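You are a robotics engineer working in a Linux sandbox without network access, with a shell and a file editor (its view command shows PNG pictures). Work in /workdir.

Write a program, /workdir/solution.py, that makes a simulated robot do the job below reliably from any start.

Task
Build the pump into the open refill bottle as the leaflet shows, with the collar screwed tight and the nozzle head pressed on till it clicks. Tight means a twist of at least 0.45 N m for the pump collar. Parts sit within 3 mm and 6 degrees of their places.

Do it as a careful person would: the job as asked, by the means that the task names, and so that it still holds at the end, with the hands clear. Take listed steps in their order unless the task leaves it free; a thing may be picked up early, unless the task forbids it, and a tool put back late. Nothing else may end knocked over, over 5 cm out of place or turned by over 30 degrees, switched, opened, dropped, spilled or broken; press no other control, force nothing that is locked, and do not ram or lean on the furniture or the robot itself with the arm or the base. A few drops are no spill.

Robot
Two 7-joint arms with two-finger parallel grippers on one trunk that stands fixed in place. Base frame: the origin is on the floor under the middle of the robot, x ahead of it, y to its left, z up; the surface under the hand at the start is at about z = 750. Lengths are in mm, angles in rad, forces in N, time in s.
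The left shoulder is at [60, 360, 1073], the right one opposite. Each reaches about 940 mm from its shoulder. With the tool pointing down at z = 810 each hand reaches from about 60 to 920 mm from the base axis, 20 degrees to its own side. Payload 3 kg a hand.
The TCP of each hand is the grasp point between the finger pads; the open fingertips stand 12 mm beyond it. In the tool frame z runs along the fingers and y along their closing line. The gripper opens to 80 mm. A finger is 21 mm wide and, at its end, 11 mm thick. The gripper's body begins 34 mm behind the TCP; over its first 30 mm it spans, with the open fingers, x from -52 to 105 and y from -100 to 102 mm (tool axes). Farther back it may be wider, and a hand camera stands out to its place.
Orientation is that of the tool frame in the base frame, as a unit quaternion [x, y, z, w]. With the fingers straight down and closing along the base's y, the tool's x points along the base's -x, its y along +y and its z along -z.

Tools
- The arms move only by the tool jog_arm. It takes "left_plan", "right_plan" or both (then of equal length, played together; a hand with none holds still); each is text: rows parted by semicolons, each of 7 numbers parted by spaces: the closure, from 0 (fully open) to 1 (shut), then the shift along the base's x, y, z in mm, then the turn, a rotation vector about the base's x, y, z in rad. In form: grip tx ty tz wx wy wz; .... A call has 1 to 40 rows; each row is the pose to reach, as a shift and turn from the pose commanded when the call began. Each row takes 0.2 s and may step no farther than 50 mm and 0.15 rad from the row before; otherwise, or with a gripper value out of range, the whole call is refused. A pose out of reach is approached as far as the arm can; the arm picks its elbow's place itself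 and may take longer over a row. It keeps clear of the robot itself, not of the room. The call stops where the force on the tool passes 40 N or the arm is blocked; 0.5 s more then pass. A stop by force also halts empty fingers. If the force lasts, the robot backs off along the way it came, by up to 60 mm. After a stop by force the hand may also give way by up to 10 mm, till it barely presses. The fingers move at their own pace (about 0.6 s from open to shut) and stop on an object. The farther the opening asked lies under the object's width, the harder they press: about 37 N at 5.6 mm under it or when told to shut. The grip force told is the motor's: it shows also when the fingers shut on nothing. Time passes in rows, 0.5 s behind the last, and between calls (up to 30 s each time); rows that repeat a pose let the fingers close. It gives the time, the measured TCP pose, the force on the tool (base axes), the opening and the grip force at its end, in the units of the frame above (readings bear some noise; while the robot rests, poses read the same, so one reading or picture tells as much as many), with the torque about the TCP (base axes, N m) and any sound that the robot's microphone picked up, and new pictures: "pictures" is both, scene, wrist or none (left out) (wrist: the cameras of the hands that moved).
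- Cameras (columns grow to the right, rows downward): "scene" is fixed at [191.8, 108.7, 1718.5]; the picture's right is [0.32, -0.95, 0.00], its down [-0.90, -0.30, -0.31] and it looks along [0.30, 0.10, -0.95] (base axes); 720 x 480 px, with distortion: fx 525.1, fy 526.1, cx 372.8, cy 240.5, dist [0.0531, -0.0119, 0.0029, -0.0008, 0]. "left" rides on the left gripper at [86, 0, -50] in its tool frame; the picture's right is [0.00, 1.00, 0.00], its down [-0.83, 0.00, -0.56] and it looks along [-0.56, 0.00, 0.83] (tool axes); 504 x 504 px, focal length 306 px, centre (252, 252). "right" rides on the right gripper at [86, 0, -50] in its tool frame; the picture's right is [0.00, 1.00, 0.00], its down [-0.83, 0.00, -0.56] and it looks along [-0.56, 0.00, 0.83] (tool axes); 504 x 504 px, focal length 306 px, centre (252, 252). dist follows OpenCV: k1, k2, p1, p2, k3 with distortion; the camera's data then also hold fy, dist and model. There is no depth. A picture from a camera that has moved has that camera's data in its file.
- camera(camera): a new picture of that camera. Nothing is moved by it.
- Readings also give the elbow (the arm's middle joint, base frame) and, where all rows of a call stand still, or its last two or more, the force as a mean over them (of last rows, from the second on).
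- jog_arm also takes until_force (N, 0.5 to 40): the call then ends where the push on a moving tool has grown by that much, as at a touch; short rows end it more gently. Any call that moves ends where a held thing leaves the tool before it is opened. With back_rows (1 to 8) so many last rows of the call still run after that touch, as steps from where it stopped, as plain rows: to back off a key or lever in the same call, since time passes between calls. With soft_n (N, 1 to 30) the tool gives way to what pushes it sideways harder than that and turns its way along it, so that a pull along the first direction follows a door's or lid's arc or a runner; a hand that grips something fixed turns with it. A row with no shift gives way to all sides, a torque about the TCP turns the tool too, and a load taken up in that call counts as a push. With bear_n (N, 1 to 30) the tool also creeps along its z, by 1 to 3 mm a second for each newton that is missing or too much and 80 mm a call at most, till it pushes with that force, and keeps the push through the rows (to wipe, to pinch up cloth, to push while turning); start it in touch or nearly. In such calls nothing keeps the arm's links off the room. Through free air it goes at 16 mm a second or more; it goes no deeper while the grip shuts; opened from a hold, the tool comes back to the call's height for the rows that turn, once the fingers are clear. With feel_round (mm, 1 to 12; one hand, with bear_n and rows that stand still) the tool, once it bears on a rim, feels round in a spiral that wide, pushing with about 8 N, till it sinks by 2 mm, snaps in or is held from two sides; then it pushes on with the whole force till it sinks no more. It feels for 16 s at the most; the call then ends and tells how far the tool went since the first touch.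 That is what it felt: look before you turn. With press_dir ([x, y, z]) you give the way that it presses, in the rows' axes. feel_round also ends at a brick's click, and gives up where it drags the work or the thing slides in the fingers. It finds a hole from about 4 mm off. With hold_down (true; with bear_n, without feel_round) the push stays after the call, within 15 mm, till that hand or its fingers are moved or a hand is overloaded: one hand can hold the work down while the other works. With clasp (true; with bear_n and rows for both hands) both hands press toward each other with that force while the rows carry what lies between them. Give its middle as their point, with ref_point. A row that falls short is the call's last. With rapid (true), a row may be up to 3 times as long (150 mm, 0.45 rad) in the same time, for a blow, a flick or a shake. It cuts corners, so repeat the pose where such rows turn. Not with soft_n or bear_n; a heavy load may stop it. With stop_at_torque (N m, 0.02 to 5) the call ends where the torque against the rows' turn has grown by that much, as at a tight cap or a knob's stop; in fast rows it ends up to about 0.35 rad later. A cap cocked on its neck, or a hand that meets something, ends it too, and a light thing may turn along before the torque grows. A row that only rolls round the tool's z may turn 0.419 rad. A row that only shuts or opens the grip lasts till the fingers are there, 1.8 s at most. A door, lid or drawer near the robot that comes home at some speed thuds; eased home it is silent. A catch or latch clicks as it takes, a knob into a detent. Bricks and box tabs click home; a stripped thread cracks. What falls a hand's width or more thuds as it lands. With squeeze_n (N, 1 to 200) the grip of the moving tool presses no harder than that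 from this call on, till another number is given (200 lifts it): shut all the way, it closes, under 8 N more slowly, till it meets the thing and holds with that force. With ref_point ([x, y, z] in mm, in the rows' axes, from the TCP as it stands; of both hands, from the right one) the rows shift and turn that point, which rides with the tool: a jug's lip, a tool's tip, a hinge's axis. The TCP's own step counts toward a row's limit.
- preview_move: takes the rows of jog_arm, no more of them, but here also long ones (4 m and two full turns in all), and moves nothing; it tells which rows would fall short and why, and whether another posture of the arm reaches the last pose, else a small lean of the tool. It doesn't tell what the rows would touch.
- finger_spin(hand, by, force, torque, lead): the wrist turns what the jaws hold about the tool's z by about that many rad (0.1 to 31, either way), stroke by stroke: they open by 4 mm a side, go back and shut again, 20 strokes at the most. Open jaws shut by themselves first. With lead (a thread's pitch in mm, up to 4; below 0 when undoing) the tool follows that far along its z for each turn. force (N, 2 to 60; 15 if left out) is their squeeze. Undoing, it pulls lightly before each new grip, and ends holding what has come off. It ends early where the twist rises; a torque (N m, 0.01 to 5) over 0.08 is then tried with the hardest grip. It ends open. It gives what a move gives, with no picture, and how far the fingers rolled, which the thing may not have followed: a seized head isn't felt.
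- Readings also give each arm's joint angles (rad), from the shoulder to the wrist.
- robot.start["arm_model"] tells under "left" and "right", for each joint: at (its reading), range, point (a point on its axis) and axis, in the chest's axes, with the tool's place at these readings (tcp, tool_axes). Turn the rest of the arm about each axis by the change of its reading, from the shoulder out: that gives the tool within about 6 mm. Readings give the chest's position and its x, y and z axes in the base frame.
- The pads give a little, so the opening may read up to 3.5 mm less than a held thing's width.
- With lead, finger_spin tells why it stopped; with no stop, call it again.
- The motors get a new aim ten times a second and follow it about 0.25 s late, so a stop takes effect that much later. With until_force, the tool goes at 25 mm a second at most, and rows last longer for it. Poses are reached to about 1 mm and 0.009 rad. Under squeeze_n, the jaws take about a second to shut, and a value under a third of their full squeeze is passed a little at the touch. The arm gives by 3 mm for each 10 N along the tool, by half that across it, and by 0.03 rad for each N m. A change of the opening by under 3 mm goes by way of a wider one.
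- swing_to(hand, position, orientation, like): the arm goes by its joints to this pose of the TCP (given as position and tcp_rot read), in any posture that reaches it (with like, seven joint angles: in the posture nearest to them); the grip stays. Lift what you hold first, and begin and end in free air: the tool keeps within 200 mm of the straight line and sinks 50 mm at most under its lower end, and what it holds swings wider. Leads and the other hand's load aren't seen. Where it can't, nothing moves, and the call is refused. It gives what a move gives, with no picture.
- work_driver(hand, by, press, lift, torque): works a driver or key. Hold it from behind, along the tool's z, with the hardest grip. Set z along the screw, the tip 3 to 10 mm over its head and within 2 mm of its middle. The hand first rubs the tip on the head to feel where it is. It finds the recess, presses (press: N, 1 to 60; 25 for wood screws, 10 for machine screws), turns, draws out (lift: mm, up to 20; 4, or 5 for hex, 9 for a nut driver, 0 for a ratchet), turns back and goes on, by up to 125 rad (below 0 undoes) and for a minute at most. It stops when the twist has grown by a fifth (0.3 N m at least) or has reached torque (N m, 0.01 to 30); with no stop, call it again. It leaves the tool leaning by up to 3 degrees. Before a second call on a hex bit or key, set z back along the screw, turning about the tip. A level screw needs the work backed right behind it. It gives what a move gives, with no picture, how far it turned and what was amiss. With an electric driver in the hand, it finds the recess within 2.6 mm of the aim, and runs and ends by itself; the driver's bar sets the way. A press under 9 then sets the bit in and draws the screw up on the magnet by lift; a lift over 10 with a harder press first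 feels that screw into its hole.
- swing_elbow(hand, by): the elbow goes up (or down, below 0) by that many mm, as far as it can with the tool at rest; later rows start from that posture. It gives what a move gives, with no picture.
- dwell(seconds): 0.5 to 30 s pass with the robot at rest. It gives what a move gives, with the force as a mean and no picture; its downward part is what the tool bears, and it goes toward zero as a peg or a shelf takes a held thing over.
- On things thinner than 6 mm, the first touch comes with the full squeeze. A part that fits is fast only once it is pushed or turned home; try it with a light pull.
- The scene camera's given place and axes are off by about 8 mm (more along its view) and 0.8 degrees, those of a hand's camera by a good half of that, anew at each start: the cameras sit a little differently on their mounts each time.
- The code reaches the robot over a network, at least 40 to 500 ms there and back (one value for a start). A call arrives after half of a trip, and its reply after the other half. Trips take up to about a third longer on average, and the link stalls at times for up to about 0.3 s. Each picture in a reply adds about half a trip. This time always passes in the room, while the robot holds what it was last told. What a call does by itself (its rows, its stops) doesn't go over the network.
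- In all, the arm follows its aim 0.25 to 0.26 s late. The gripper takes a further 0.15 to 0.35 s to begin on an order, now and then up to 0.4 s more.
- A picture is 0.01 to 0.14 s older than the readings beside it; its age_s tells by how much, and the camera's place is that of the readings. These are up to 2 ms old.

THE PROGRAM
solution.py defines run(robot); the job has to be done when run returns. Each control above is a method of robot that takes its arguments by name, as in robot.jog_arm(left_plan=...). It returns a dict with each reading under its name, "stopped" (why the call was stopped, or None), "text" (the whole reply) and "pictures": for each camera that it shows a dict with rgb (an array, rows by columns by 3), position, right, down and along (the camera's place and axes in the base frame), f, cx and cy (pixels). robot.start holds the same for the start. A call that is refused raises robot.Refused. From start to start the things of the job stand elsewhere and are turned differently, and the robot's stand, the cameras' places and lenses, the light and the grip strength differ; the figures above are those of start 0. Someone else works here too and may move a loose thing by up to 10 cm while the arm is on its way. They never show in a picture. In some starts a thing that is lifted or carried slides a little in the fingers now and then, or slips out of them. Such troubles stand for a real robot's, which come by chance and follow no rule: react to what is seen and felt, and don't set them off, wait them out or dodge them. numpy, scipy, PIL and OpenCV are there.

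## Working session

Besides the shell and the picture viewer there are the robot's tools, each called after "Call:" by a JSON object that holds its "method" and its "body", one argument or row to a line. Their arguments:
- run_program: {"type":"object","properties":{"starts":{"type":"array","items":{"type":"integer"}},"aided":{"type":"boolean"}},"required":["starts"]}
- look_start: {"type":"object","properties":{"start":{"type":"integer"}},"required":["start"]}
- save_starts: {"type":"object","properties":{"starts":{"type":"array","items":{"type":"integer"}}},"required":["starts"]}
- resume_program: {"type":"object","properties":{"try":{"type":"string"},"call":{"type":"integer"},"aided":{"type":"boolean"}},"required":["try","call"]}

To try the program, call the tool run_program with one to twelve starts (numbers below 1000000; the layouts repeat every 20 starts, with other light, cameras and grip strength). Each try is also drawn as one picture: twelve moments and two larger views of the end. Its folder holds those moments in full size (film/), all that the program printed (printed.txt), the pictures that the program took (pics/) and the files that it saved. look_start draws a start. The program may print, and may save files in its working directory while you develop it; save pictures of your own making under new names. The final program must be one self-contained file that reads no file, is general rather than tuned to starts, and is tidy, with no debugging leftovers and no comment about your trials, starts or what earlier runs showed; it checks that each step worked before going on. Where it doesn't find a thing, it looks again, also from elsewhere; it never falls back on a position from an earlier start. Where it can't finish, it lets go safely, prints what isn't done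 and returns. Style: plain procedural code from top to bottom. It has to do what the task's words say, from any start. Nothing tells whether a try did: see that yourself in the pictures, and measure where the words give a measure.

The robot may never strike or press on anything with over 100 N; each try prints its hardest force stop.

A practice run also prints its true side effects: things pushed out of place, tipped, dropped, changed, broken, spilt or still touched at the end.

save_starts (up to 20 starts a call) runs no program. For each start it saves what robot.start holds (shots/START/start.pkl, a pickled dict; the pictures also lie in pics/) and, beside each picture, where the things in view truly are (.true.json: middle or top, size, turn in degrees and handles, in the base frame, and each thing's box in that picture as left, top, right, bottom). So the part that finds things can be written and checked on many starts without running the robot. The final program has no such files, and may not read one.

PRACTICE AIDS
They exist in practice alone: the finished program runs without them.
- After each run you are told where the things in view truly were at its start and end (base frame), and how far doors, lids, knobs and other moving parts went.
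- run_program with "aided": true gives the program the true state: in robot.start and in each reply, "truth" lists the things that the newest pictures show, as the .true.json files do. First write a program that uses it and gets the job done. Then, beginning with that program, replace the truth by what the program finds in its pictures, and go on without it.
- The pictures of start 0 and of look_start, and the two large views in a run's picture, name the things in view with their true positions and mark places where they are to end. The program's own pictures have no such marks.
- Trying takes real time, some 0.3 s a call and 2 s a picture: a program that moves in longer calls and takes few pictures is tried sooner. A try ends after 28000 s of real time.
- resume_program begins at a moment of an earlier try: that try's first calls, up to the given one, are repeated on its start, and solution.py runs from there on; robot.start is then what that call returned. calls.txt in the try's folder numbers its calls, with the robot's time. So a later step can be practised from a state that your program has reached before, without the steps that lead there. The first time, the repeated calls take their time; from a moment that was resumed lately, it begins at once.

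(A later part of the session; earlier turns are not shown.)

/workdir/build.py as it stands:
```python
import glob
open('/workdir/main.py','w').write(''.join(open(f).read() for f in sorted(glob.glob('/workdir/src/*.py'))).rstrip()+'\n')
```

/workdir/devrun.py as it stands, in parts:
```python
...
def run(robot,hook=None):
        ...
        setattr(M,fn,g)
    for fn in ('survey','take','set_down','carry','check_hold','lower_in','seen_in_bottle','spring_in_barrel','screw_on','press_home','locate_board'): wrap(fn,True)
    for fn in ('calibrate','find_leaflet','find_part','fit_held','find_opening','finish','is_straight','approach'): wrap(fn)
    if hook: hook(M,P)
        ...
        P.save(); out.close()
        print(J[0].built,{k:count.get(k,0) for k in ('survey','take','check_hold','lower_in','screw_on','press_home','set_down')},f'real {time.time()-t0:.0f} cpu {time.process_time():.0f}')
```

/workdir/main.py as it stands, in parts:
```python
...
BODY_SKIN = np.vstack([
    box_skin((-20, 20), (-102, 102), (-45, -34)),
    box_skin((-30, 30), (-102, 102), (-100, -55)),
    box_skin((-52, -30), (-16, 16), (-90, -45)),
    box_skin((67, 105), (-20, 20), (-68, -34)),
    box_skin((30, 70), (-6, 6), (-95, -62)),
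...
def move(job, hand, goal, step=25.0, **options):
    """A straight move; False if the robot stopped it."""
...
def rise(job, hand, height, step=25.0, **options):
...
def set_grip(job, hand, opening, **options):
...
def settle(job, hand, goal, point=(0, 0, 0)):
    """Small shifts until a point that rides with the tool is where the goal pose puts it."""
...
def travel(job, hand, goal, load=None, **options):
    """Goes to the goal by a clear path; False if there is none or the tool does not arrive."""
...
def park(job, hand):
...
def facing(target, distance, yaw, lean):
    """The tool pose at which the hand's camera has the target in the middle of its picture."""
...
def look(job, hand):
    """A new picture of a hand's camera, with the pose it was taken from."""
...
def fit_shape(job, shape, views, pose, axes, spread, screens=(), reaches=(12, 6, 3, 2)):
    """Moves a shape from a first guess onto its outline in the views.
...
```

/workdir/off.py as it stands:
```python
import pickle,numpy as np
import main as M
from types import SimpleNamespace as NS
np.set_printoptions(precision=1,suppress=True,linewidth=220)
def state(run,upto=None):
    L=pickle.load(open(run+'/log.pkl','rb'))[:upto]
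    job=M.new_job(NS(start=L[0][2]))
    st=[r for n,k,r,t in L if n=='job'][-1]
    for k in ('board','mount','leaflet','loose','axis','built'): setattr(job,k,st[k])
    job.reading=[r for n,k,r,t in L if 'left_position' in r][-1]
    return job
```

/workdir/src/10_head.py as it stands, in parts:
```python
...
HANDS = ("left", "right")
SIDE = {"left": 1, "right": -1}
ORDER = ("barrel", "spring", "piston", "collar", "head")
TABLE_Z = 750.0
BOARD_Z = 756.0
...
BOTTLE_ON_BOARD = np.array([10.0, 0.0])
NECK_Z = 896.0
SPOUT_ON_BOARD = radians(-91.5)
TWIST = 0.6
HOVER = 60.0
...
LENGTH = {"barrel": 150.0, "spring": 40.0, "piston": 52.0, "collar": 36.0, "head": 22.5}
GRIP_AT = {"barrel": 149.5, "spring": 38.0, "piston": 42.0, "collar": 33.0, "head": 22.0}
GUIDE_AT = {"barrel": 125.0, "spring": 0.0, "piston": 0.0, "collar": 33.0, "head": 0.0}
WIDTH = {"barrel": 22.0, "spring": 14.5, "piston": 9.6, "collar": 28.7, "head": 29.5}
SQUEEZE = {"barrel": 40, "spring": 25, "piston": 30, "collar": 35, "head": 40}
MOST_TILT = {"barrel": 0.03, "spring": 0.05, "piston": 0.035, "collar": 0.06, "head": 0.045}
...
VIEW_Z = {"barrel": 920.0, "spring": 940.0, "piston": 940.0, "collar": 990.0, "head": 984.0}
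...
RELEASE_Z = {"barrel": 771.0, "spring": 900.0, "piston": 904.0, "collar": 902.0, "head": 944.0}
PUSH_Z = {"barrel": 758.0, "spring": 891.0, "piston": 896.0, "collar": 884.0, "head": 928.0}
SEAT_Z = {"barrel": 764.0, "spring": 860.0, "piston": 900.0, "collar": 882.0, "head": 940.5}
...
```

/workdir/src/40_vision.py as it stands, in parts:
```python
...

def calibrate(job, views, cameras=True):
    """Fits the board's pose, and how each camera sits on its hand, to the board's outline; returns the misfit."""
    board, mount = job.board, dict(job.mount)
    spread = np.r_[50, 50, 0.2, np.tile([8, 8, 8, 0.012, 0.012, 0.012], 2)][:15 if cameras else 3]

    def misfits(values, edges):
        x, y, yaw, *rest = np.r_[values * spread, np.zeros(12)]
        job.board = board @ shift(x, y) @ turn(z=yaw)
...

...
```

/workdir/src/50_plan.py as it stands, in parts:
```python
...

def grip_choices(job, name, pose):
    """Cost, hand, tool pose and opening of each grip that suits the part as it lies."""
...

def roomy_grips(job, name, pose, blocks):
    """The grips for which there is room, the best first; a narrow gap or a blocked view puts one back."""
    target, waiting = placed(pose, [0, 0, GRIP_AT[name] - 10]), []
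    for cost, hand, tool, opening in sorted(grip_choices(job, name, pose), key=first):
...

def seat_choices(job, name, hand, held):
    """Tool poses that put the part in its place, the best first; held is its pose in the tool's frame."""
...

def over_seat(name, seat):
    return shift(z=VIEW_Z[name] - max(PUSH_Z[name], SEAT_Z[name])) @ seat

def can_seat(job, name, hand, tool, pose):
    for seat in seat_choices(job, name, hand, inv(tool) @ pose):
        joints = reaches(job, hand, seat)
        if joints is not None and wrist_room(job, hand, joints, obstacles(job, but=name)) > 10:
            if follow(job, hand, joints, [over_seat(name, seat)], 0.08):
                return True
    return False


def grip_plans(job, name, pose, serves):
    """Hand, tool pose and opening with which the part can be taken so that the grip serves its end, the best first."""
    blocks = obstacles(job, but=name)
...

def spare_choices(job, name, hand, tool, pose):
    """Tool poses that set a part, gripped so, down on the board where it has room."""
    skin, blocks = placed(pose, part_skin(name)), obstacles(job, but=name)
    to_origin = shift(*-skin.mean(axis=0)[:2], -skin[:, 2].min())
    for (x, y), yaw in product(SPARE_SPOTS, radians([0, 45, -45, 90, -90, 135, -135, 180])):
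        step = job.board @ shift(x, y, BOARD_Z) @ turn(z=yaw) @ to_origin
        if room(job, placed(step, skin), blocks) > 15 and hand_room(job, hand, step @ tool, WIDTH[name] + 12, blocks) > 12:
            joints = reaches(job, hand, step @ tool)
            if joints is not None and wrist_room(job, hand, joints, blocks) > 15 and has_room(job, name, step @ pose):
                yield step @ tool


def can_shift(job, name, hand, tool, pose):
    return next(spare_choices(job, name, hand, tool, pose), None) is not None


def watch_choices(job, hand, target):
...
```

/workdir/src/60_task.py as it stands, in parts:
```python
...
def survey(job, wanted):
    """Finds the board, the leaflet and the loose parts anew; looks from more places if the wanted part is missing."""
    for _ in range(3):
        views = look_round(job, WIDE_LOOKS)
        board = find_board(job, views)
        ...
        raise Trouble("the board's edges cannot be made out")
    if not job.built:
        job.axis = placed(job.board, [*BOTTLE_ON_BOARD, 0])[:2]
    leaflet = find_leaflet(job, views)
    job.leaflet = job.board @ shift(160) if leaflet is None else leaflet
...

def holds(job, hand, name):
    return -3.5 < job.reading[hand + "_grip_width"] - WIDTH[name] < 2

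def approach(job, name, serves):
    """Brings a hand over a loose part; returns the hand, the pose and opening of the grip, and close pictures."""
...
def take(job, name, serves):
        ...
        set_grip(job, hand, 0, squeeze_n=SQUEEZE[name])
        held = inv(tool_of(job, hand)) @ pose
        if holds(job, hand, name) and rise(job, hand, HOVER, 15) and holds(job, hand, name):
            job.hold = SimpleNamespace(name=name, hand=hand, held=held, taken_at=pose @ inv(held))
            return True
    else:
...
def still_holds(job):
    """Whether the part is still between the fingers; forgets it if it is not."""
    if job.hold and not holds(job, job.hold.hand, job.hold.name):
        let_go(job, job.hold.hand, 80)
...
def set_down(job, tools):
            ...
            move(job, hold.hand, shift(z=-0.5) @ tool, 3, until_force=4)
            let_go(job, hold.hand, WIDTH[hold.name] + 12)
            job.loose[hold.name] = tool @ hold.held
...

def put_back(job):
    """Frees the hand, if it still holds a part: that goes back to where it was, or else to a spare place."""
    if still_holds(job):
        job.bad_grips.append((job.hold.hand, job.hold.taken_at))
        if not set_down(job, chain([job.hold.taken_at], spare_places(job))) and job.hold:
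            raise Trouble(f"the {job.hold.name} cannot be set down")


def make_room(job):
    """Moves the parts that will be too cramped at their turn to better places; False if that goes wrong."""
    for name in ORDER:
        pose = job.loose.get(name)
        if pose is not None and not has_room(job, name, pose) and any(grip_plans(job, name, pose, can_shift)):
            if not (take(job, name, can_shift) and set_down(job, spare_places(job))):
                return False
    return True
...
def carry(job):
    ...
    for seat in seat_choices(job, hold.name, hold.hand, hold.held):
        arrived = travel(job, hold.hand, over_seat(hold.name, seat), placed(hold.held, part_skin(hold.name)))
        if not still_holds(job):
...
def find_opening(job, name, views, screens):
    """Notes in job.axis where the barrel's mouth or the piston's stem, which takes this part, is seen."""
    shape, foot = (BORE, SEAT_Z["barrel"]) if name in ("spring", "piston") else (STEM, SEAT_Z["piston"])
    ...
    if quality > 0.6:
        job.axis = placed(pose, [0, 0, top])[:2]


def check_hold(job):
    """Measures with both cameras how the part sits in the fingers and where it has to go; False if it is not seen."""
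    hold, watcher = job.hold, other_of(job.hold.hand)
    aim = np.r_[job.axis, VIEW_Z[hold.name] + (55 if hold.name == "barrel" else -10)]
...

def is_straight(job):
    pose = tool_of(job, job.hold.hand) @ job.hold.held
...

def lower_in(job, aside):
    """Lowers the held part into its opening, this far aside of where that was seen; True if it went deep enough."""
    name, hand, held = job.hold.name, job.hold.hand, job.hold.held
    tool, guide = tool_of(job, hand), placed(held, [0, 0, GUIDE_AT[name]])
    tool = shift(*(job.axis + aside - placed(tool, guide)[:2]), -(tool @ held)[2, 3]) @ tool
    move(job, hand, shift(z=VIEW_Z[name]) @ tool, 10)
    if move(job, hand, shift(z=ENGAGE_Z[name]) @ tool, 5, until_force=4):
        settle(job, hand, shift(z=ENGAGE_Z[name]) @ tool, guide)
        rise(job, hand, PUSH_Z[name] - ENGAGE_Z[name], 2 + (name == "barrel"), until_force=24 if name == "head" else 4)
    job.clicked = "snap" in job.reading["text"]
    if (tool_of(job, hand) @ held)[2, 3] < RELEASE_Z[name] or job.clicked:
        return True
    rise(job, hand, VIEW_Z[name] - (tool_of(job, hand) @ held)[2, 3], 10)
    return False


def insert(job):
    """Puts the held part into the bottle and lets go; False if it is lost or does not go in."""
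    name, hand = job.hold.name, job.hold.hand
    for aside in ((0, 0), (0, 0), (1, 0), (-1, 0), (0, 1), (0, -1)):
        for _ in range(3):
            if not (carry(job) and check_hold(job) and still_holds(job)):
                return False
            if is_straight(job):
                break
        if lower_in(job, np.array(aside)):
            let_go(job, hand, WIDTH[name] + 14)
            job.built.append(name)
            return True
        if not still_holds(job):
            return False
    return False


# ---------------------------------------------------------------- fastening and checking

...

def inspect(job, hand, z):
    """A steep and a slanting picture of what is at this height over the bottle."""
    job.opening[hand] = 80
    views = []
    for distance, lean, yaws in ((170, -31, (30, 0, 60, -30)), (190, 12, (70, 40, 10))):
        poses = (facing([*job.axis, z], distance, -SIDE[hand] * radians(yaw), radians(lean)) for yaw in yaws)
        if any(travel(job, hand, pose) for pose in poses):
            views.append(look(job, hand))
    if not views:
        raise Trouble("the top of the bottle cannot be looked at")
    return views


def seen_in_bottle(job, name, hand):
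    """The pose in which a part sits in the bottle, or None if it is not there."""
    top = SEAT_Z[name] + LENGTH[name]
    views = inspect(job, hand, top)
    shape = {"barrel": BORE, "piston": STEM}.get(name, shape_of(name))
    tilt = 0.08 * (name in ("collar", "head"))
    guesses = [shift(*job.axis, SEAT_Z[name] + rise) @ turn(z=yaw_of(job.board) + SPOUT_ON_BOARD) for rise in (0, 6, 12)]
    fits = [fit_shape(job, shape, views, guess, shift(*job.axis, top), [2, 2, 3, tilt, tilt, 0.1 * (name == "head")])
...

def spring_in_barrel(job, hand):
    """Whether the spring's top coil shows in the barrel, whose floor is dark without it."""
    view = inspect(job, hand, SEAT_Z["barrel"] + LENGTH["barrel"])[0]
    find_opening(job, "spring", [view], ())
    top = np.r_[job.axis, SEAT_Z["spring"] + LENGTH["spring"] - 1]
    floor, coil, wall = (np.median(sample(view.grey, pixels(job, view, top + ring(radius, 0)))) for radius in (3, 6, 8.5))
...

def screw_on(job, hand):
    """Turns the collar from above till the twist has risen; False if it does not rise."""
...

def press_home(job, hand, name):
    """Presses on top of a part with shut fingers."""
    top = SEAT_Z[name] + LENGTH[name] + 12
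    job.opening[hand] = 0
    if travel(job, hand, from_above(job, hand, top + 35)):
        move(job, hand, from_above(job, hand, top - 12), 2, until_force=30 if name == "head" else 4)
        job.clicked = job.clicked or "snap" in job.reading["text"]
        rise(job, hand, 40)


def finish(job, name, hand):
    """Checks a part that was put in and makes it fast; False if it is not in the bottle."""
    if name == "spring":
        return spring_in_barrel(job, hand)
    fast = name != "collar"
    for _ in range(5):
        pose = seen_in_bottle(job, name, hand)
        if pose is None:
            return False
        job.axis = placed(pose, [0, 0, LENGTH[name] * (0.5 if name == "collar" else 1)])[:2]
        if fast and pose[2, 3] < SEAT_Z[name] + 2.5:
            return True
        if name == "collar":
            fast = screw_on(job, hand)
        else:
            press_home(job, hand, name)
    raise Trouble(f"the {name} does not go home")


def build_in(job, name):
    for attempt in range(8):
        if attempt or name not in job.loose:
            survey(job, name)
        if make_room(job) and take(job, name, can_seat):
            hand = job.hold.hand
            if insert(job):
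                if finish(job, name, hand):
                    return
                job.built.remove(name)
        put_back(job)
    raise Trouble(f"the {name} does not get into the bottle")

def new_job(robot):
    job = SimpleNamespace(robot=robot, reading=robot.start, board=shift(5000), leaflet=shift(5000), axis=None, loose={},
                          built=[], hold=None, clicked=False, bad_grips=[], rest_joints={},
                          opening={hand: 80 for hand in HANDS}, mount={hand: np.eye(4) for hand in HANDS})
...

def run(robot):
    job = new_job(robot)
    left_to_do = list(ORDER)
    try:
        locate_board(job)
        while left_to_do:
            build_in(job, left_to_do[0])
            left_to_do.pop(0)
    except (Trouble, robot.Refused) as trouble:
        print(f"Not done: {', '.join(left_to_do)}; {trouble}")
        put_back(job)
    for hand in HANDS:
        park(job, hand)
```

```bash
cd /workdir; python - <<'E'
def sub(f,*pairs):
    s=open(f).read()
    for a,b in pairs:
        if isinstance(a,tuple): a=s[s.index(a[0]):s.index(a[1]) if a[1] else None]
        assert s.count(a)==1,(f,a,s.count(a))
        s=s.replace(a,b)
    open(f,'w').write(s)
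open('ed.py','w').write('''def sub(f,*pairs):
    s=open(f).read()
    for a,b in pairs:
        if isinstance(a,tuple): a=s[s.index(a[0]):s.index(a[1]) if a[1] else None]
        assert s.count(a)==1,(f,a,s.count(a))
        s=s.replace(a,b)
    open(f,'w').write(s)
''')
sub('src/10_head.py',
 ('PUSH_Z = {"barrel": 758.0, "spring": 891.0, "piston": 896.0,','PUSH_Z = {"barrel": 756.0, "spring": 891.0, "piston": 893.0,'),
 ('SQUEEZE = {','FOOT_WIDTH = {"collar": 42.0, "head": 24.6}\nSQUEEZE = {'))
sub('src/40_vision.py',
 ('def calibrate(job, views, cameras=True):','def calibrate(job, views):'),
 ('0.012], 2)][:15 if cameras else 3]','0.012], 2)]'),
 ('np.r_[values * spread, np.zeros(12)]','values * spread'))
sub('src/50_plan.py',
 (('def grip_choices','def roomy_grips'),'''def grip_place(name, pose):
    """Where along its axis a part is gripped and how wide it is there: at its top, if that is free."""
    by_foot = name in FOOT_WIDTH and tilt_of(pose) > radians(50 if name == "head" else 135)
    return (2.0, FOOT_WIDTH[name]) if by_foot else (GRIP_AT[name], WIDTH[name])


def grip_choices(job, name, pose):
    """Cost, hand, tool pose and opening of each grip that suits the part as it lies."""
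    height, width = grip_place(name, pose)
    lying = abs(pose[2, 2]) < 0.7
    level = np.arctan2(pose[2, 1], pose[2, 0])
    yaws = level + radians([0, 180, 15, -15, 30, -30] if lying else np.arange(0, 360, 15))
    if name == "head" and not lying:
        yaws = radians([0, 15, -15, 30, -30, 180, 165, 195, 150, 210])
    upright_lean = pi * (pose[2, 2] < 0)
    leans = radians([-60, -75, -90, -105, 75, 90, 105]) if lying else upright_lean + radians(np.arange(-40, 41, 10))
    skin, body = placed(pose, part_skin(name)), cKDTree(BODY_SKIN)
    for yaw, lean, spare in product(yaws, leans, (24, 12)):
        tool = pose @ shift(z=height) @ pointing(yaw, lean)
        lift = tip_lift(job, tool, width + spare)
        tool = shift(z=lift) @ tool
        if tool[2, 2] > -0.7 or lift > 12 or body.query(placed(inv(tool), skin))[0].min() < 12:
            continue
        cost = 0.3 * lift + 2 * (spare < 24) + 3 * abs(np.sin(yaw)) * (name == "head")
        cost += 20 * abs(tool[2, 1]) + 2 * abs(abs(lean) - pi / 2) if lying else 6 * abs(lean - upright_lean)
        for hand, side in SIDE.items():
            away = tool[:2, 3] - [60, side * 360]
            easy_yaw = np.arctan2(away[1], away[0]) - side * radians(20) + pi
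            stretch = norm(away) / 200 + max(0, norm(away) - 550) / 50
            yield cost + stretch - np.cos(yaw_of(tool) - easy_yaw), hand, tool, width + spare


'''),
 ('def grip_place','''def tip_lift(job, tool, opening):
    """How far the tool has to be raised for its fingertips to clear the floor."""
    tips = placed(tool, finger_skin(opening))
    return max(0, (floor_under(job, tips) + 2 - tips[:, 2]).max())


def grip_place'''),
 ('placed(pose, [0, 0, GRIP_AT[name] - 10]), []','placed(pose, [0, 0, max(grip_place(name, pose)[0] - 10, 10)]), []'),
 (('def seat_choices','def over_seat'),'''def spout_error(job, pose):
    return wrapped(yaw_of(pose) - yaw_of(job.board) - SPOUT_ON_BOARD)


def seat_choices(job, name, hand, held):
    """Tool poses that put the part in its place, the best first; held is its pose in the tool's frame."""
    place = shift(*job.axis, SEAT_Z[name] + 30 * (name == "spring")) @ turn(z=yaw_of(job.board) + SPOUT_ON_BOARD)
    tools = [place @ turn(z=yaw) @ inv(held) for yaw in radians(np.arange(0, 360, 15))]
    camera_side, wrist_side = np.array([-0.85, 0.5 * SIDE[hand], 0]), np.array([-0.4, 0.9 * SIDE[hand], 0])
    by_ease = sorted(tools, key=lambda tool: 2 * tool[:3, 2] @ wrist_side - tool[:3, 0] @ camera_side)
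    if name == "head":
        by_ease = tools[:1] + by_ease * (abs(held[2, 2]) < 0.6)
    blocks = obstacles(job, but=name)
    for tool in by_ease:
        if hand_room(job, hand, tool, WIDTH[name] + 12, blocks[blocks[:, 5] < NECK_Z]) > 5:
            yield tool


'''),
 (('def over_seat','def can_seat'),'''def over_seat(name, seat, held):
    return shift(z=VIEW_Z[name] - (seat @ held)[2, 3]) @ seat


'''),
 (('def can_seat','def grip_plans'),'''def can_seat(job, name, hand, tool, pose):
    held = inv(tool) @ pose
    for seat in seat_choices(job, name, hand, held) if held[2, 2] < 0.5 else ():
        joints = reaches(job, hand, seat)
        if joints is not None and wrist_room(job, hand, joints, obstacles(job, but=name)) > 10:
            if follow(job, hand, joints, [over_seat(name, seat, held)], 0.08):
                return True
    return False


'''),
 (('def spare_choices','def can_shift'),'''def spare_choices(job, name, hand, tool, pose):
    """Tool poses that set a part, gripped so, down on the board where it has room; from upside down, on its side."""
    blocks, opening = obstacles(job, but=name), grip_place(name, pose)[1] + 12
    tips = radians([70, -70] if pose[2, 2] < -0.7 else [0])
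    for (x, y), yaw, tip in product(SPARE_SPOTS, radians([0, 45, -45, 90, -90, 135, -135, 180]), tips):
        step = turn(z=yaw) @ tool @ turn(y=tip) @ inv(tool)
        skin = placed(step @ pose, part_skin(name))
        step = job.board @ shift(*([x, y] - skin.mean(axis=0)[:2]), BOARD_Z - skin[:, 2].min()) @ step
        goal = shift(z=tip_lift(job, step @ tool, opening)) @ step @ tool
        if room(job, placed(step @ pose, part_skin(name)), blocks) > 15 and hand_room(job, hand, goal, opening, blocks) > 8:
            joints = reaches(job, hand, goal)
            if joints is not None and wrist_room(job, hand, joints, blocks) > 15 and (tip or has_room(job, name, step @ pose)):
                yield goal


'''))
sub('src/60_task.py',
 ('''    for _ in range(3):
        views = look_round(job, WIDE_LOOKS)''','''    on_board = placed(inv(job.board), [*job.axis, 0]) if job.built else [*BOTTLE_ON_BOARD, 0]
    for _ in range(3):
        views = look_round(job, WIDE_LOOKS)'''),
 ('''    if not job.built:
        job.axis = placed(job.board, [*BOTTLE_ON_BOARD, 0])[:2]
''','''    job.axis = placed(job.board, on_board)[:2]
'''),
 (('def holds','def approach'),'''def holds(job, hand, width):
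    return -3.5 < job.reading[hand + "_grip_width"] - width < 2


'''),
 ('''        held = inv(tool_of(job, hand)) @ pose
        if holds(job, hand, name) and rise(job, hand, HOVER, 15) and holds(job, hand, name):
            job.hold = SimpleNamespace(name=name, hand=hand, held=held, taken_at=pose @ inv(held))
''','''        held, width = inv(tool_of(job, hand)) @ pose, grip_place(name, pose)[1]
        if holds(job, hand, width) and rise(job, hand, HOVER, 15) and holds(job, hand, width):
            job.hold = SimpleNamespace(name=name, hand=hand, width=width, held=held, taken_at=pose @ inv(held))
'''),
 ('holds(job, job.hold.hand, job.hold.name)','holds(job, job.hold.hand, job.hold.width)'),
 ('let_go(job, hold.hand, WIDTH[hold.name] + 12)','let_go(job, hold.hand, hold.width + 12)'),
 (('def put_back','def make_room'),'''def put_back(job):
    """Frees the hand, if it still holds a part: that goes back to where it was, to a spare place, or straight down."""
    if still_holds(job):
        hold = job.hold
        job.bad_grips.append((hold.hand, hold.taken_at))
        if not set_down(job, chain([hold.taken_at], spare_places(job))) and job.hold:
            rise(job, hold.hand, TABLE_Z - tool_of(job, hold.hand)[2, 3], 5, until_force=4)
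            let_go(job, hold.hand, hold.width + 12)


'''),
 ('''            if not (take(job, name, can_shift) and set_down(job, spare_places(job))):
''','''            if not (take(job, name, can_shift) and set_down(job, spare_places(job))) or pose[2, 2] < -0.7:
'''),
 ('''to better places; False if that goes wrong."""''','''to better places; False if one must be found anew."""'''),
 ('over_seat(hold.name, seat)','over_seat(hold.name, seat, hold.held)'),
 ('''    """Notes in job.axis where the barrel's mouth or the piston's stem, which takes this part, is seen."""''',
  '''    """Notes in job.axis where the barrel's mouth or the piston's stem, which takes this part, is; False if unseen."""'''),
 ('''        job.axis = placed(pose, [0, 0, top])[:2]
''','''        job.axis = placed(pose, [0, 0, top])[:2]
    return quality > 0.6
'''),
 (('def is_straight','def lower_in'),'''def held_pose(job):
    return tool_of(job, job.hold.hand) @ job.hold.held


'''),
 (('def lower_in','# ---------------------------------------------------------------- fastening'),'''def lower_in(job, aside):
    """Lowers the held part into its opening, this far aside of where that was seen; True if it may be let go."""
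    name, hand, held = job.hold.name, job.hold.hand, job.hold.held
    tool, guide = tool_of(job, hand), placed(held, [0, 0, GUIDE_AT[name]])
    tool = shift(*(job.axis + aside - placed(tool, guide)[:2]), -held_pose(job)[2, 3]) @ tool
    move(job, hand, shift(z=VIEW_Z[name]) @ tool, 10)
    if move(job, hand, shift(z=ENGAGE_Z[name]) @ tool, 5, until_force=4):
        settle(job, hand, shift(z=ENGAGE_Z[name]) @ tool, guide)
        rise(job, hand, PUSH_Z[name] - ENGAGE_Z[name], 2 + (name == "barrel"), until_force=24 if name == "head" else 4)
    job.clicked = name == "head" and "snap" in job.reading["text"]
    borne = job.reading["stopped"] or name not in ("barrel", "piston")
    if job.clicked or borne and held_pose(job)[2, 3] < RELEASE_Z[name]:
        return True
    rise(job, hand, VIEW_Z[name] - held_pose(job)[2, 3], 10)
    return False


def insert(job):
    """Puts the held part into the bottle and lets go, unless it is lost on the way or does not go in."""
    for aside in ((0, 0), (0, 0), (1, 0), (-1, 0), (0, 1), (0, -1)):
        for _ in range(3):
            if not (still_holds(job) and carry(job) and check_hold(job) and still_holds(job)):
                return
            if tilt_of(held_pose(job)) < MOST_TILT[job.hold.name]:
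                break
        if lower_in(job, np.array(aside)):
            job.put_in = held_pose(job)
            let_go(job, job.hold.hand, job.hold.width + 14)
            return


'''),
 (('    guesses = [shift(*job.axis, SEAT_Z','def spring_in_barrel'),'''    spread = [2, 2, 3, tilt, tilt, 0.1 * (name == "head")]
    for yaws in ([yaw_of(job.put_in)], radians(np.arange(0, 360, 15)) if name == "head" else [0]):
        guesses = [shift(*job.axis, SEAT_Z[name] + proud) @ turn(z=yaw) for proud in (0, 6, 12) for yaw in yaws]
        fits = [fit_shape(job, shape, views, guess, shift(*job.axis, top), spread) for guess in guesses]
        pose, quality = max(fits, key=lambda fit: fit[1])
        if quality > 0.72:
            break
    return pose if quality > 0.6 else None


'''),
 (('def screw_on','def press_home'),'''def straddle(job, hand, tool, width):
    """Lowers the open fingers round what sits on the bottle; False if they do not get there."""
    job.opening[hand] = width + 16
    if travel(job, hand, shift(z=50) @ tool) and move(job, hand, tool, 5, until_force=5):
        return True
    rise(job, hand, 30)
    return False


def screw_on(job, hand, cocked):
    """Turns the collar till the twist has risen, after undoing it if it is cocked; False if the twist does not rise."""
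    if not straddle(job, hand, from_above(job, hand, 926), WIDTH["collar"]):
        return False
    if cocked:
        job.reading = job.robot.finger_spin(hand=hand, by=-7, force=30, torque=2 * TWIST, lead=-3)
    for _ in range(5):
        set_grip(job, hand, WIDTH["collar"] + 16)
        tool = tool_of(job, hand)
        settle(job, hand, put_at([*job.axis, np.clip(tool[2, 3], 922.5, 926)], tool))
        job.reading = job.robot.finger_spin(hand=hand, by=8, force=30, torque=TWIST, lead=3)
        tight = "twist" in (job.reading["stopped"] or "")
        if tight:
            break
    let_go(job, hand, WIDTH["collar"] + 16)
    return tight


def turn_spout(job, hand, pose):
    """Turns the seated head towards where its spout belongs, by a quarter turn at most."""
    back = turn(z=-np.clip(spout_error(job, pose), -pi / 2, pi / 2))
    middle = shift(*job.axis, pose[2, 3] + GRIP_AT["head"]) @ turn(z=yaw_of(pose))
    for tool, end in ((middle @ pointing(yaw), middle @ back @ pointing(yaw)) for yaw in (pi, 0)):
        joints = reaches(job, hand, tool)
        if joints is not None and follow(job, hand, joints, glide(tool, end)) and straddle(job, hand, tool, WIDTH["head"]):
            set_grip(job, hand, 0, squeeze_n=20)
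            move(job, hand, shift(*job.axis) @ back @ shift(*-job.axis) @ tool_of(job, hand), stop_at_torque=0.3)
            job.put_in = back @ pose
            let_go(job, hand, WIDTH["head"] + 16)
            return


'''),
 (('def press_home','def new_job'),'''def press_home(job, hand, name):
    """Presses on top of a part with shut fingers; False if they do not get there."""
    top = SEAT_Z[name] + LENGTH[name] + 12
    job.opening[hand] = 0
    if not travel(job, hand, from_above(job, hand, top + 35)):
        return False
    move(job, hand, from_above(job, hand, top - 16), 2, until_force=30 if name == "head" else 4)
    rise(job, hand, 40)
    return True


def finish(job, name, hand):
    """Checks that a part is in its place and makes it fast; False if it is not in the bottle."""
    if name == "spring":
        return spring_in_barrel(job, hand)
    fast = job.clicked if name == "head" else name != "collar"
    for _ in range(8):
        pose = seen_in_bottle(job, name, hand)
        if pose is None:
            return False
        job.axis = placed(pose, [0, 0, LENGTH[name] * (0.5 if name == "collar" else 1)])[:2]
        at_home = fast and pose[2, 3] < SEAT_Z[name] + 2.5
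        if at_home and (name != "head" or abs(spout_error(job, pose)) < radians(2.5)):
            return True
        if at_home:
            turn_spout(job, hand, pose)
        else:
            fast = screw_on(job, hand, fast) if name == "collar" else press_home(job, hand, name)
    raise Trouble(f"the {name} does not go home")


def build_in(job, name):
    for attempt in range(8):
        if attempt or name not in job.loose:
            survey(job, name)
        hand = job.hold.hand if make_room(job) and take(job, name, can_seat) else None
        if hand:
            insert(job)
        put_back(job)
        if hand and name not in job.loose:
            job.built.append(name)
            if finish(job, name, hand):
                return
            job.built.remove(name)
    raise Trouble(f"the {name} does not get into the bottle")


'''),
 ('hold=None, clicked=False,','hold=None, put_in=np.eye(4), clicked=False,'),
 (('def run(robot)',None),'''def run(robot):
    job = new_job(robot)
    to_do = list(ORDER)
    try:
        locate_board(job)
        while to_do:
            build_in(job, to_do[0])
            to_do.pop(0)
    except (Trouble, robot.Refused) as trouble:
        print(f"Not done: {', '.join(to_do)}; {trouble}")
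    try:
        put_back(job)
        for hand in HANDS:
            park(job, hand)
    except robot.Refused as refusal:
        print(f"The hands are not parked: {refusal}")
'''))
sub('devrun.py',(",'is_straight'",""),("'press_home','locate_board'","'press_home','turn_spout','locate_board'"),("'press_home','set_down')","'press_home','set_down','turn_spout')"),
 ("{k:count.get(k,0) for k in","{k[:6]:count.get(k,0) for k in"),("print(J[0].built,","print(len(J[0].built),"))
E
python build.py; OMP_NUM_THREADS=1 python g2.py | head -16; printf "import sys; sys.path.insert(0,'/workdir')\nimport devrun\ndef run(robot): devrun.run(robot)\n" > solution.py
```

```text
64 collar False 7.2s
    left [740.8  66.5 788.8] [ 0.1 -0.1 -1. ] -> [642.4 -71.4 789. ] [ 0. -0.  1.] 23.3s
    left [740.8  66.5 788.8] [ 0.2 -0.1 -1. ] -> [642.4 -71.4 789. ] [-0. -0.  1.] 24.0sTraceback (most recent call last):
  File "/workdir/g2.py", line 7, in <module>
    t=time.time(); ok=M.has_room(job,name,pose); print(run[-2:],name,ok,f'{time.time()-t:.1f}s')
                      ~~~~~~~~~~^^^^^^^^^^^^^^^
  File "/workdir/main.py", line 975, in has_room
    return any(grip_plans(at_turn_of(job, name), name, pose, can_seat))
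  File "/workdir/main.py", line 962, in grip_plans
    if joints is not None and wrist_room(job, hand, joints, blocks) > 8 and serves(job, name, hand, tool, pose):
                                                                            ~~~~~~^^^^^^^^^^^^^^^^^^^^^^^^^^^^^
  File "/workdir/main.py", line 946, in can_seat
    for seat in seat_choices(job, name, hand, held) if held[2, 2] < 0.5 else ():
                ^^^^^^^^^^^^^^^^^^^^^^^^^^^^^^^^^^^^^^^^^^^^^^^^^^^^^^^^^^^^^^^
  File "/workdir/main.py", line 933, in seat_choices
    by_ease = tools[:1] + by_ease * (abs(held[2, 2]) < 0.6)
                          ~~~~~~~~^~~~~~~~~~~~~~~~~~~~~~~~~
TypeError: can't multiply sequence by non-int of type 'numpy.bool'
```

```bash
cd /workdir; python - <<'E'
from ed import sub
sub('src/50_plan.py',('tools[:1] + by_ease * (abs(held[2, 2]) < 0.6)','tools[:1] + (by_ease if abs(held[2, 2]) < 0.6 else [])'))
sub('src/60_task.py',
 ("which takes this part, is; False if unseen.","which takes this part, is seen."),
 ("    return quality > 0.6\n\n\ndef check_hold","\n\ndef check_hold"),
 (('def inspect','def seen_in_bottle'),'''def inspect(job, hand, z):
    """A steep and a slanting picture of what is at this height over the bottle, or none."""
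    park(job, other_of(hand))
    job.opening[hand] = 80
    views = []
    for distance, lean, yaws in ((170, -31, (30, 0, 60, -30, 90, -60)), (190, 12, (70, 40, 10, 100, -20))):
        poses = (facing([*job.axis, z], distance, -SIDE[hand] * radians(yaw), radians(lean)) for yaw in yaws)
        if not any(travel(job, hand, pose) for pose in poses):
            return []
        views.append(look(job, hand))
    return views


'''),
 ('''    views = inspect(job, hand, top)
''','''    views = inspect(job, hand, top)
    if not views:
        return None
'''),
 ('''    view = inspect(job, hand, SEAT_Z["barrel"] + LENGTH["barrel"])[0]
    find_opening(job, "spring", [view], ())
''','''    views = inspect(job, hand, SEAT_Z["barrel"] + LENGTH["barrel"])
    if not views:
        return False
    view = views[0]
    find_opening(job, "spring", [view], ())
'''),
 ("            if finish(job, name, hand):\n","            if finish(job, name, hand) or finish(job, name, other_of(hand)):\n"))
E
python build.py; OMP_NUM_THREADS=1 python g2.py | head -12
```

```text
64 collar False 7.5s
    left [740.8  66.5 788.8] [ 0.1 -0.1 -1. ] -> [642.4 -71.4 789. ] [ 0. -0.  1.] 23.4s
    left [740.8  66.5 788.8] [ 0.2 -0.1 -1. ] -> [642.4 -71.4 789. ] [-0. -0.  1.] 24.1s
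64 head True 0.3s
64 piston True 6.0s
64 barrel True 0.5s
64 spring True 0.4s
66 collar True 0.3s
66 head True 0.2s
66 piston False 2.5s
    right [661.1 -35.  765.1] [-0.1  0.  -1. ] -> [ 562.3 -171.   771.1] [ 1.  -0.  -0.1] 4.6s
    left [661.1 -35.  765.1] [-0.1  0.  -1. ] -> [ 562.3 -171.   771.1] [ 1.  -0.  -0.1] 6.3s
```

Call:
{"method": "run_program", "body": {
  "starts": [84,86,80,81,83,85],
  "aided": true
}}

```text
start 84: the program ran to its end; ended at 573 s after 238 calls; force stops 0; side effects: none; picture: runs/018_start84/film.png
truly, at the start (base frame, mm): pump barrel middle [640.0, 204.0, 782.0], turned -90.0 degrees; pump spring middle [580.0, 259.0, 776.0], turned 145.0 degrees; pump piston middle [586.0, 115.0, 782.0], turned -35.0 degrees; pump collar middle [741.0, 67.0, 774.0], turned 143.0 degrees; nozzle head middle [512.0, 158.0, 767.0], turned 127.0 degrees; refill bottle middle [643.0, 79.0, 826.0], turned -90.0 degrees; pump board middle [633.0, 79.0, 766.0], turned -90.0 degrees
truly, at the end (base frame, mm): pump barrel middle [642.0, 79.0, 839.0], turned 6.0 degrees; pump piston middle [642.0, 79.0, 926.0], turned -67.0 degrees; pump collar middle [741.0, 67.0, 774.0], turned 143.0 degrees; nozzle head middle [512.0, 158.0, 767.0], turned 127.0 degrees; bottle brush middle [628.0, -445.0, 812.0], turned -90.0 degrees; washed cap middle [561.0, -385.0, 767.0], turned -90.0 degrees; washed cap middle [561.0, -445.0, 767.0], turned -90.0 degrees; washed cap middle [561.0, -505.0, 767.0], turned -90.0 degrees; short peg middle [668.0, -400.0, 780.0], turned -90.0 degrees; lens box middle [558.0, 585.0, 759.0], turned -86.0 degrees
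Not done: collar, head; there is no room to grip the collar
3 {'survey': 3, 'take': 6, 'check_': 3, 'lower_': 3, 'screw_': 0, 'press_': 0, 'set_do': 0, 'turn_s': 0} real 884 cpu 346

start 86: the program ran to its end; ended at 603 s after 295 calls; force stops 0; side effects: none; picture: runs/018_start86/film.png
truly, at the start (base frame, mm): pump barrel middle [490.0, 104.0, 782.0], turned -90.0 degrees; pump spring middle [541.0, 150.0, 776.0], turned -30.0 degrees; pump piston middle [645.0, -35.0, 757.0], turned -89.0 degrees; pump collar middle [474.0, -164.0, 774.0], turned 86.0 degrees; nozzle head middle [384.0, -222.0, 767.0], turned -126.0 degrees; pump leaflet middle [824.0, 66.0, 883.0], turned -101.0 degrees; refill bottle middle [493.0, -21.0, 826.0], turned -90.0 degrees; wipes box middle [513.0, 480.0, 758.0], turned -95.0 degrees; lens box middle [408.0, 485.0, 759.0], turned -86.0 degrees; long peg middle [593.0, -485.0, 795.0], turned -90.0 degrees; pump board middle [483.0, -21.0, 766.0], turned -90.0 degrees
truly, at the end (base frame, mm): pump piston middle [494.0, -22.0, 926.0], turned -45.0 degrees; pump collar middle [493.0, -22.0, 900.0], turned -139.0 degrees; nozzle head middle [493.0, -36.0, 951.0], turned -92.0 degrees; bottle brush middle [478.0, -545.0, 812.0], turned -90.0 degrees; washed cap middle [411.0, -485.0, 767.0], turned -90.0 degrees; lens box middle [408.0, 485.0, 759.0], turned -86.0 degrees; short peg middle [518.0, -500.0, 780.0], turned -90.0 degrees; washed cap middle [411.0, -545.0, 767.0], turned -90.0 degrees; wipes box middle [513.0, 480.0, 758.0], turned -95.0 degrees; long peg middle [593.0, -485.0, 795.0], turned -90.0 degrees; washed cap middle [411.0, -605.0, 767.0], turned -90.0 degrees; long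 peg middle [593.0, -545.0, 795.0], turned -90.0 degrees; peg board middle [503.0, -545.0, 764.0], turned -90.0 degrees; short peg middle [518.0, -590.0, 780.0], turned -90.0 degrees; brown mailer right inner wall middle [446.0, 604.0, 751.0], turned to -0.0 degrees (shut 90.0, open 0.0); long peg middle [593.0, -605.0, 795.0], turned -90.0 degrees
truly, parts that move: brown mailer right inner wall turns from 90 (shut) to 0 (open) degrees: -0 at the start, -0 to -0 on the way, -0 at the end; brown mailer right wall top turns from 90 (shut) to 0 (open) degrees: -0 at the start, -0 to -0 on the way, -0 at the end
5 {'survey': 2, 'take': 7, 'check_': 5, 'lower_': 5, 'screw_': 1, 'press_': 0, 'set_do': 1, 'turn_s': 0} real 709 cpu 130

start 80: the program ran to its end; ended at 707 s after 333 calls; force stops 0; side effects: none; picture: runs/018_start80/film.png
truly, at the start (base frame, mm): pump barrel middle [490.0, 254.0, 782.0], turned -90.0 degrees; pump spring middle [502.0, 324.0, 776.0], turned -167.0 degrees; pump piston middle [425.0, 205.0, 782.0], turned -93.0 degrees; pump collar middle [448.0, -39.0, 774.0], turned -171.0 degrees; nozzle head middle [374.0, 156.0, 767.0], turned 67.0 degrees; pump leaflet middle [809.0, 145.0, 883.0], turned -101.0 degrees; refill bottle middle [493.0, 129.0, 826.0], turned -90.0 degrees; pump board middle [483.0, 129.0, 766.0], turned -90.0 degrees; long peg middle [593.0, -335.0, 795.0], turned -90.0 degrees; wipes box middle [513.0, 630.0, 758.0], turned -95.0 degrees; lens box middle [408.0, 635.0, 759.0], turned -86.0 degrees; short peg middle [518.0, -350.0, 780.0], turned -90.0 degrees; long peg middle [593.0, -395.0, 795.0], turned -90.0 degrees
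truly, at the end (base frame, mm): pump piston middle [492.0, 129.0, 926.0], turned -121.0 degrees; pump collar middle [492.0, 129.0, 900.0], turned -14.0 degrees; nozzle head middle [492.0, 115.0, 951.0], turned -91.0 degrees; bottle brush middle [478.0, -395.0, 812.0], turned -90.0 degrees; washed cap middle [411.0, -395.0, 767.0], turned -90.0 degrees; washed cap middle [411.0, -455.0, 767.0], turned -90.0 degrees; washed cap middle [411.0, -335.0, 767.0], turned -90.0 degrees; short peg middle [518.0, -440.0, 780.0], turned -90.0 degrees; short peg middle [518.0, -350.0, 780.0], turned -90.0 degrees; long peg middle [593.0, -395.0, 795.0], turned -90.0 degrees; peg board middle [503.0, -395.0, 764.0], turned -90.0 degrees; long peg middle [593.0, -455.0, 795.0], turned -90.0 degrees; long peg middle [593.0, -335.0, 795.0], turned -90.0 degrees; refill bottle middle [492.0, 129.0, 826.0], turned -91.0 degrees
5 {'survey': 3, 'take': 7, 'check_': 5, 'lower_': 5, 'screw_': 1, 'press_': 0, 'set_do': 0, 'turn_s': 0} real 1062 cpu 180

start 81: the program ran to its end; ended at 526 s after 250 calls; force stops 0; side effects: none; picture: runs/018_start81/film.png
truly, at the start (base frame, mm): pump barrel middle [590.0, 204.0, 782.0], turned -90.0 degrees; pump spring middle [732.0, -78.0, 770.0], turned 63.0 degrees; pump piston middle [440.0, -159.0, 776.0], turned 115.0 degrees; pump collar middle [511.0, 123.0, 774.0], turned -126.0 degrees; nozzle head middle [473.0, -41.0, 767.0], turned -144.0 degrees; refill bottle middle [593.0, 79.0, 826.0], turned -90.0 degrees; pump board middle [583.0, 79.0, 766.0], turned -90.0 degrees; bottle brush middle [578.0, -445.0, 812.0], turned -90.0 degrees; washed cap middle [511.0, -385.0, 767.0], turned -90.0 degrees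; long peg middle [693.0, -385.0, 795.0], turned -90.0 degrees; short peg middle [618.0, -400.0, 780.0], turned -90.0 degrees; washed cap middle [511.0, -445.0, 767.0], turned -90.0 degrees; long peg middle [693.0, -445.0, 795.0], turned -90.0 degrees; peg board middle [603.0, -445.0, 764.0], turned -90.0 degrees; pump leaflet middle [909.0, 142.0, 883.0], turned -103.0 degrees
truly, at the end (base frame, mm): pump piston middle [593.0, 79.0, 926.0], turned 98.0 degrees; pump collar middle [593.0, 79.0, 900.0], turned 9.0 degrees; nozzle head middle [593.0, 65.0, 952.0], turned -91.0 degrees; bottle brush middle [578.0, -445.0, 812.0], turned -90.0 degrees; washed cap middle [511.0, -385.0, 767.0], turned -90.0 degrees; washed cap middle [511.0, -445.0, 767.0], turned -90.0 degrees; washed cap middle [511.0, -505.0, 767.0], turned -90.0 degrees; short peg middle [618.0, -400.0, 780.0], turned -90.0 degrees; short peg middle [618.0, -490.0, 780.0], turned -90.0 degrees; lens box middle [508.0, 585.0, 759.0], turned -86.0 degrees; peg board middle [603.0, -445.0, 764.0], turned -90.0 degrees; long peg middle [693.0, -385.0, 795.0], turned -90.0 degrees
5 {'survey': 1, 'take': 5, 'check_': 5, 'lower_': 5, 'screw_': 1, 'press_': 0, 'set_do': 0, 'turn_s': 0} real 886 cpu 121

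start 83: the program ran to its end; ended at 544 s after 242 calls; force stops 0; side effects: none; picture: runs/018_start83/film.png
truly, at the start (base frame, mm): pump barrel middle [640.0, 254.0, 782.0], turned -90.0 degrees; pump spring middle [583.0, -93.0, 770.0], turned 15.0 degrees; pump piston middle [514.0, -119.0, 776.0], turned -167.0 degrees; pump collar middle [453.0, 11.0, 768.0], turned 37.0 degrees; nozzle head middle [788.0, -12.0, 761.0], turned -12.0 degrees; refill bottle middle [643.0, 129.0, 826.0], turned -90.0 degrees; bottle brush middle [628.0, -395.0, 812.0], turned -90.0 degrees; long peg middle [743.0, -335.0, 795.0], turned -90.0 degrees; short peg middle [668.0, -350.0, 780.0], turned -90.0 degrees; washed cap middle [561.0, -335.0, 767.0], turned -90.0 degrees; pump board middle [633.0, 129.0, 766.0], turned -90.0 degrees; long peg middle [743.0, -395.0, 795.0], turned -90.0 degrees; washed cap middle [561.0, -395.0, 767.0], turned -90.0 degrees; peg board middle [653.0, -395.0, 764.0], turned -90.0 degrees; short peg middle [668.0, -440.0, 780.0], turned -90.0 degrees; long peg middle [743.0, -455.0, 795.0], turned -90.0 degrees
truly, at the end (base frame, mm): pump piston middle [643.0, 129.0, 926.0], turned 175.0 degrees; pump collar middle [643.0, 129.0, 900.0], turned -122.0 degrees; nozzle head middle [804.0, 72.0, 761.0], turned -6.0 degrees; bottle brush middle [628.0, -395.0, 812.0], turned -90.0 degrees; washed cap middle [561.0, -395.0, 767.0], turned -90.0 degrees; washed cap middle [561.0, -455.0, 767.0], turned -90.0 degrees; washed cap middle [561.0, -335.0, 767.0], turned -90.0 degrees; short peg middle [668.0, -440.0, 780.0], turned -90.0 degrees; short peg middle [668.0, -350.0, 780.0], turned -90.0 degrees
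Not done: head; there is no room to grip the head
4 {'survey': 2, 'take': 6, 'check_': 4, 'lower_': 4, 'screw_': 1, 'press_': 0, 'set_do': 0, 'turn_s': 0} real 717 cpu 195

start 85: the program ran to its end; ended at 504 s after 247 calls; force stops 0; side effects: none; picture: runs/018_start85/film.png
truly, at the start (base frame, mm): pump barrel middle [590.0, 204.0, 782.0], turned -90.0 degrees; pump spring middle [677.0, -150.0, 770.0], turned 68.0 degrees; pump piston middle [596.0, 161.0, 782.0], turned -175.0 degrees; pump collar middle [735.0, -155.0, 768.0], turned -173.0 degrees; nozzle head middle [581.0, -103.0, 767.0], turned -179.0 degrees; refill bottle middle [593.0, 79.0, 826.0], turned -90.0 degrees; washed cap middle [511.0, -385.0, 767.0], turned -90.0 degrees; bottle brush middle [578.0, -445.0, 812.0], turned -90.0 degrees; short peg middle [618.0, -400.0, 780.0], turned -90.0 degrees; washed cap middle [511.0, -445.0, 767.0], turned -90.0 degrees; pump board middle [583.0, 79.0, 766.0], turned -90.0 degrees; pump leaflet middle [852.0, 203.0, 883.0], turned -84.0 degrees; long peg middle [693.0, -385.0, 795.0], turned -90.0 degrees; peg board middle [603.0, -445.0, 764.0], turned -90.0 degrees; washed cap middle [511.0, -505.0, 767.0], turned -90.0 degrees; long peg middle [693.0, -445.0, 795.0], turned -90.0 degrees
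truly, at the end (base frame, mm): pump piston middle [593.0, 80.0, 926.0], turned -133.0 degrees; pump collar middle [593.0, 80.0, 900.0], turned -4.0 degrees; nozzle head middle [593.0, 66.0, 951.0], turned -92.0 degrees; bottle brush middle [578.0, -445.0, 812.0], turned -90.0 degrees; washed cap middle [511.0, -385.0, 767.0], turned -90.0 degrees; washed cap middle [511.0, -445.0, 767.0], turned -90.0 degrees; washed cap middle [511.0, -505.0, 767.0], turned -90.0 degrees; short peg middle [618.0, -400.0, 780.0], turned -90.0 degrees; short peg middle [618.0, -490.0, 780.0], turned -90.0 degrees; lens box middle [508.0, 585.0, 759.0], turned -86.0 degrees; peg board middle [603.0, -445.0, 764.0], turned -90.0 degrees; long peg middle [693.0, -385.0, 795.0], turned -90.0 degrees; long peg middle [693.0, -445.0, 795.0], turned -90.0 degrees
5 {'survey': 1, 'take': 5, 'check_': 5, 'lower_': 5, 'screw_': 1, 'press_': 0, 'set_do': 0, 'turn_s': 0} real 665 cpu 131
```

```bash
cd /workdir; cat > brief.sh <<'E'
#!/bin/bash
# prints the unusual lines of a run's dev log
grep -E "False|None$|> survey|set_down|turn_spout|press_home|preview|Error|approach|heard: [^s]" $1/dev.txt | grep -vE "clicked False" | cut -c1-${2:-150}
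E
chmod +x brief.sh; for s in 84 86 80 83; do echo == $s; ./brief.sh runs/018_start$s; done; tail -12 runs/018_start83/dev.txt | cut -c1-170
```

```text
== 84
> survey barrel #6 6s
  approach collar: left, [740.9  66.6 788.8] t170.0 y-25, 52.70, [2] 
take collar: False 
> survey barrel #54 104s
  approach collar: right, [740.9  66.7 788.9] t170.0 y-31, 52.70, [1] 
take collar: False 
> survey barrel #99 204s
  approach barrel: left, [565.7 202.9 782.3] t165.0 y-180, 46.00, [2] 
  approach spring: left, [579.8 259.2 793.8] t180.0 y124, 38.50, [2] 
  approach piston: left, [585.7 115.  798.4] t150.0 y167, 33.60, [2] 
== 86
> survey barrel #6 5s
  approach piston: right, [661.1 -35.2 765.1] t173.8 y180, 33.60, [2] 
> set_down piston #53 100s
set_down piston: True 
  approach barrel: left, [415.7 104.2 782.3] t179.8 y-180, 46.00, [2] 
  approach spring: left, [540.9 150.2 793.4] t180.0 y97, 38.50, [2] 
  approach piston: right, [ 562.3 -171.   772.9] t159.3 y180, 33.60, [2] 
  approach collar: right, [ 473.9 -164.1  789.1] t180.0 y-142, 52.70, [2] 
take collar: False 
> survey collar #181 322s
  approach collar: right, [ 545.7 -156.3  788.9] t180.0 y-108, 52.70, [2] 
  approach head: right, [ 391.4 -211.1  778.4] t170.0 y-126, 53.50, [2] 
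== 80
> survey barrel #6 7s
  approach barrel: left, [415.6 253.8 781.9] t165.0 y-180, 34.00, [2] 
  approach spring: left, [501.9 323.9 793.6] t180.0 y161, 38.50, [2] 
  approach piston: left, [424.8 204.8 798.4] t180.0 y107, 33.60, [2] 
take piston: False 
> survey piston #134 240s
  approach piston: left, [424.8 204.7 798.4] t180.0 y180, 21.60, [2] 
take piston: False 
> survey piston #182 335s
  approach piston: left, [424.7 204.6 798.2] t140.0 y-79, 33.60, [1] 
  approach collar: left, [447.9 -39.8 789.2] t180.0 y160, 52.70, [2] 
  approach head: right, [368.7 142.6 778.1] t170.0 y-143, 53.50, [2] 
== 83
> survey barrel #6 5s
  approach barrel: left, [565.8 254.2 782.3] t179.7 y-180, 46.00, [2] 
  approach spring: right, [582.7 -93.1 787.8] t180.0 y-122, 38.50, [2] 
  approach piston: right, [ 513.7 -118.9  792.3] t180.0 y-128, 33.60, [2] 
finish piston: False axis [644.1 130.2]
  approach collar: left, [452.1  10.4 783. ] t180.0 y124, 52.70, [2] 
  approach head: left, [774.   -9.6 772.4] t170.0 y168, 53.50, [2] 
take head: False 
> survey head #222 464s
> seen_in_bottle collar #207 446s
seen_in_bottle collar: [643.7 128.  881.7] t2.7 y28    TRUE [643.0, 129.0, 900.0] t0 y-122.0 z882.0 bottle [([643.0, 129.0, 826.0], -92.0), ([628.0, -395.0, 812.0], -90.0
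finish collar: True axis [643.5 128.8]
> take head #215 457s
  approach head: left, [774.   -9.6 772.4] t170.0 y168, 53.50, [2] 
take head: False 
> survey head #222 464s
  calibrate : 0.10 
  find_leaflet : [864.  72.   0.] t0.0 y2 
  find_part head: [790.9  73.2 750.3] t0.0 y-6    TRUE [804.0, 72.0, 761.0] t0 y-6.0 z750.0
survey head: None 
> take head #257 510s
```

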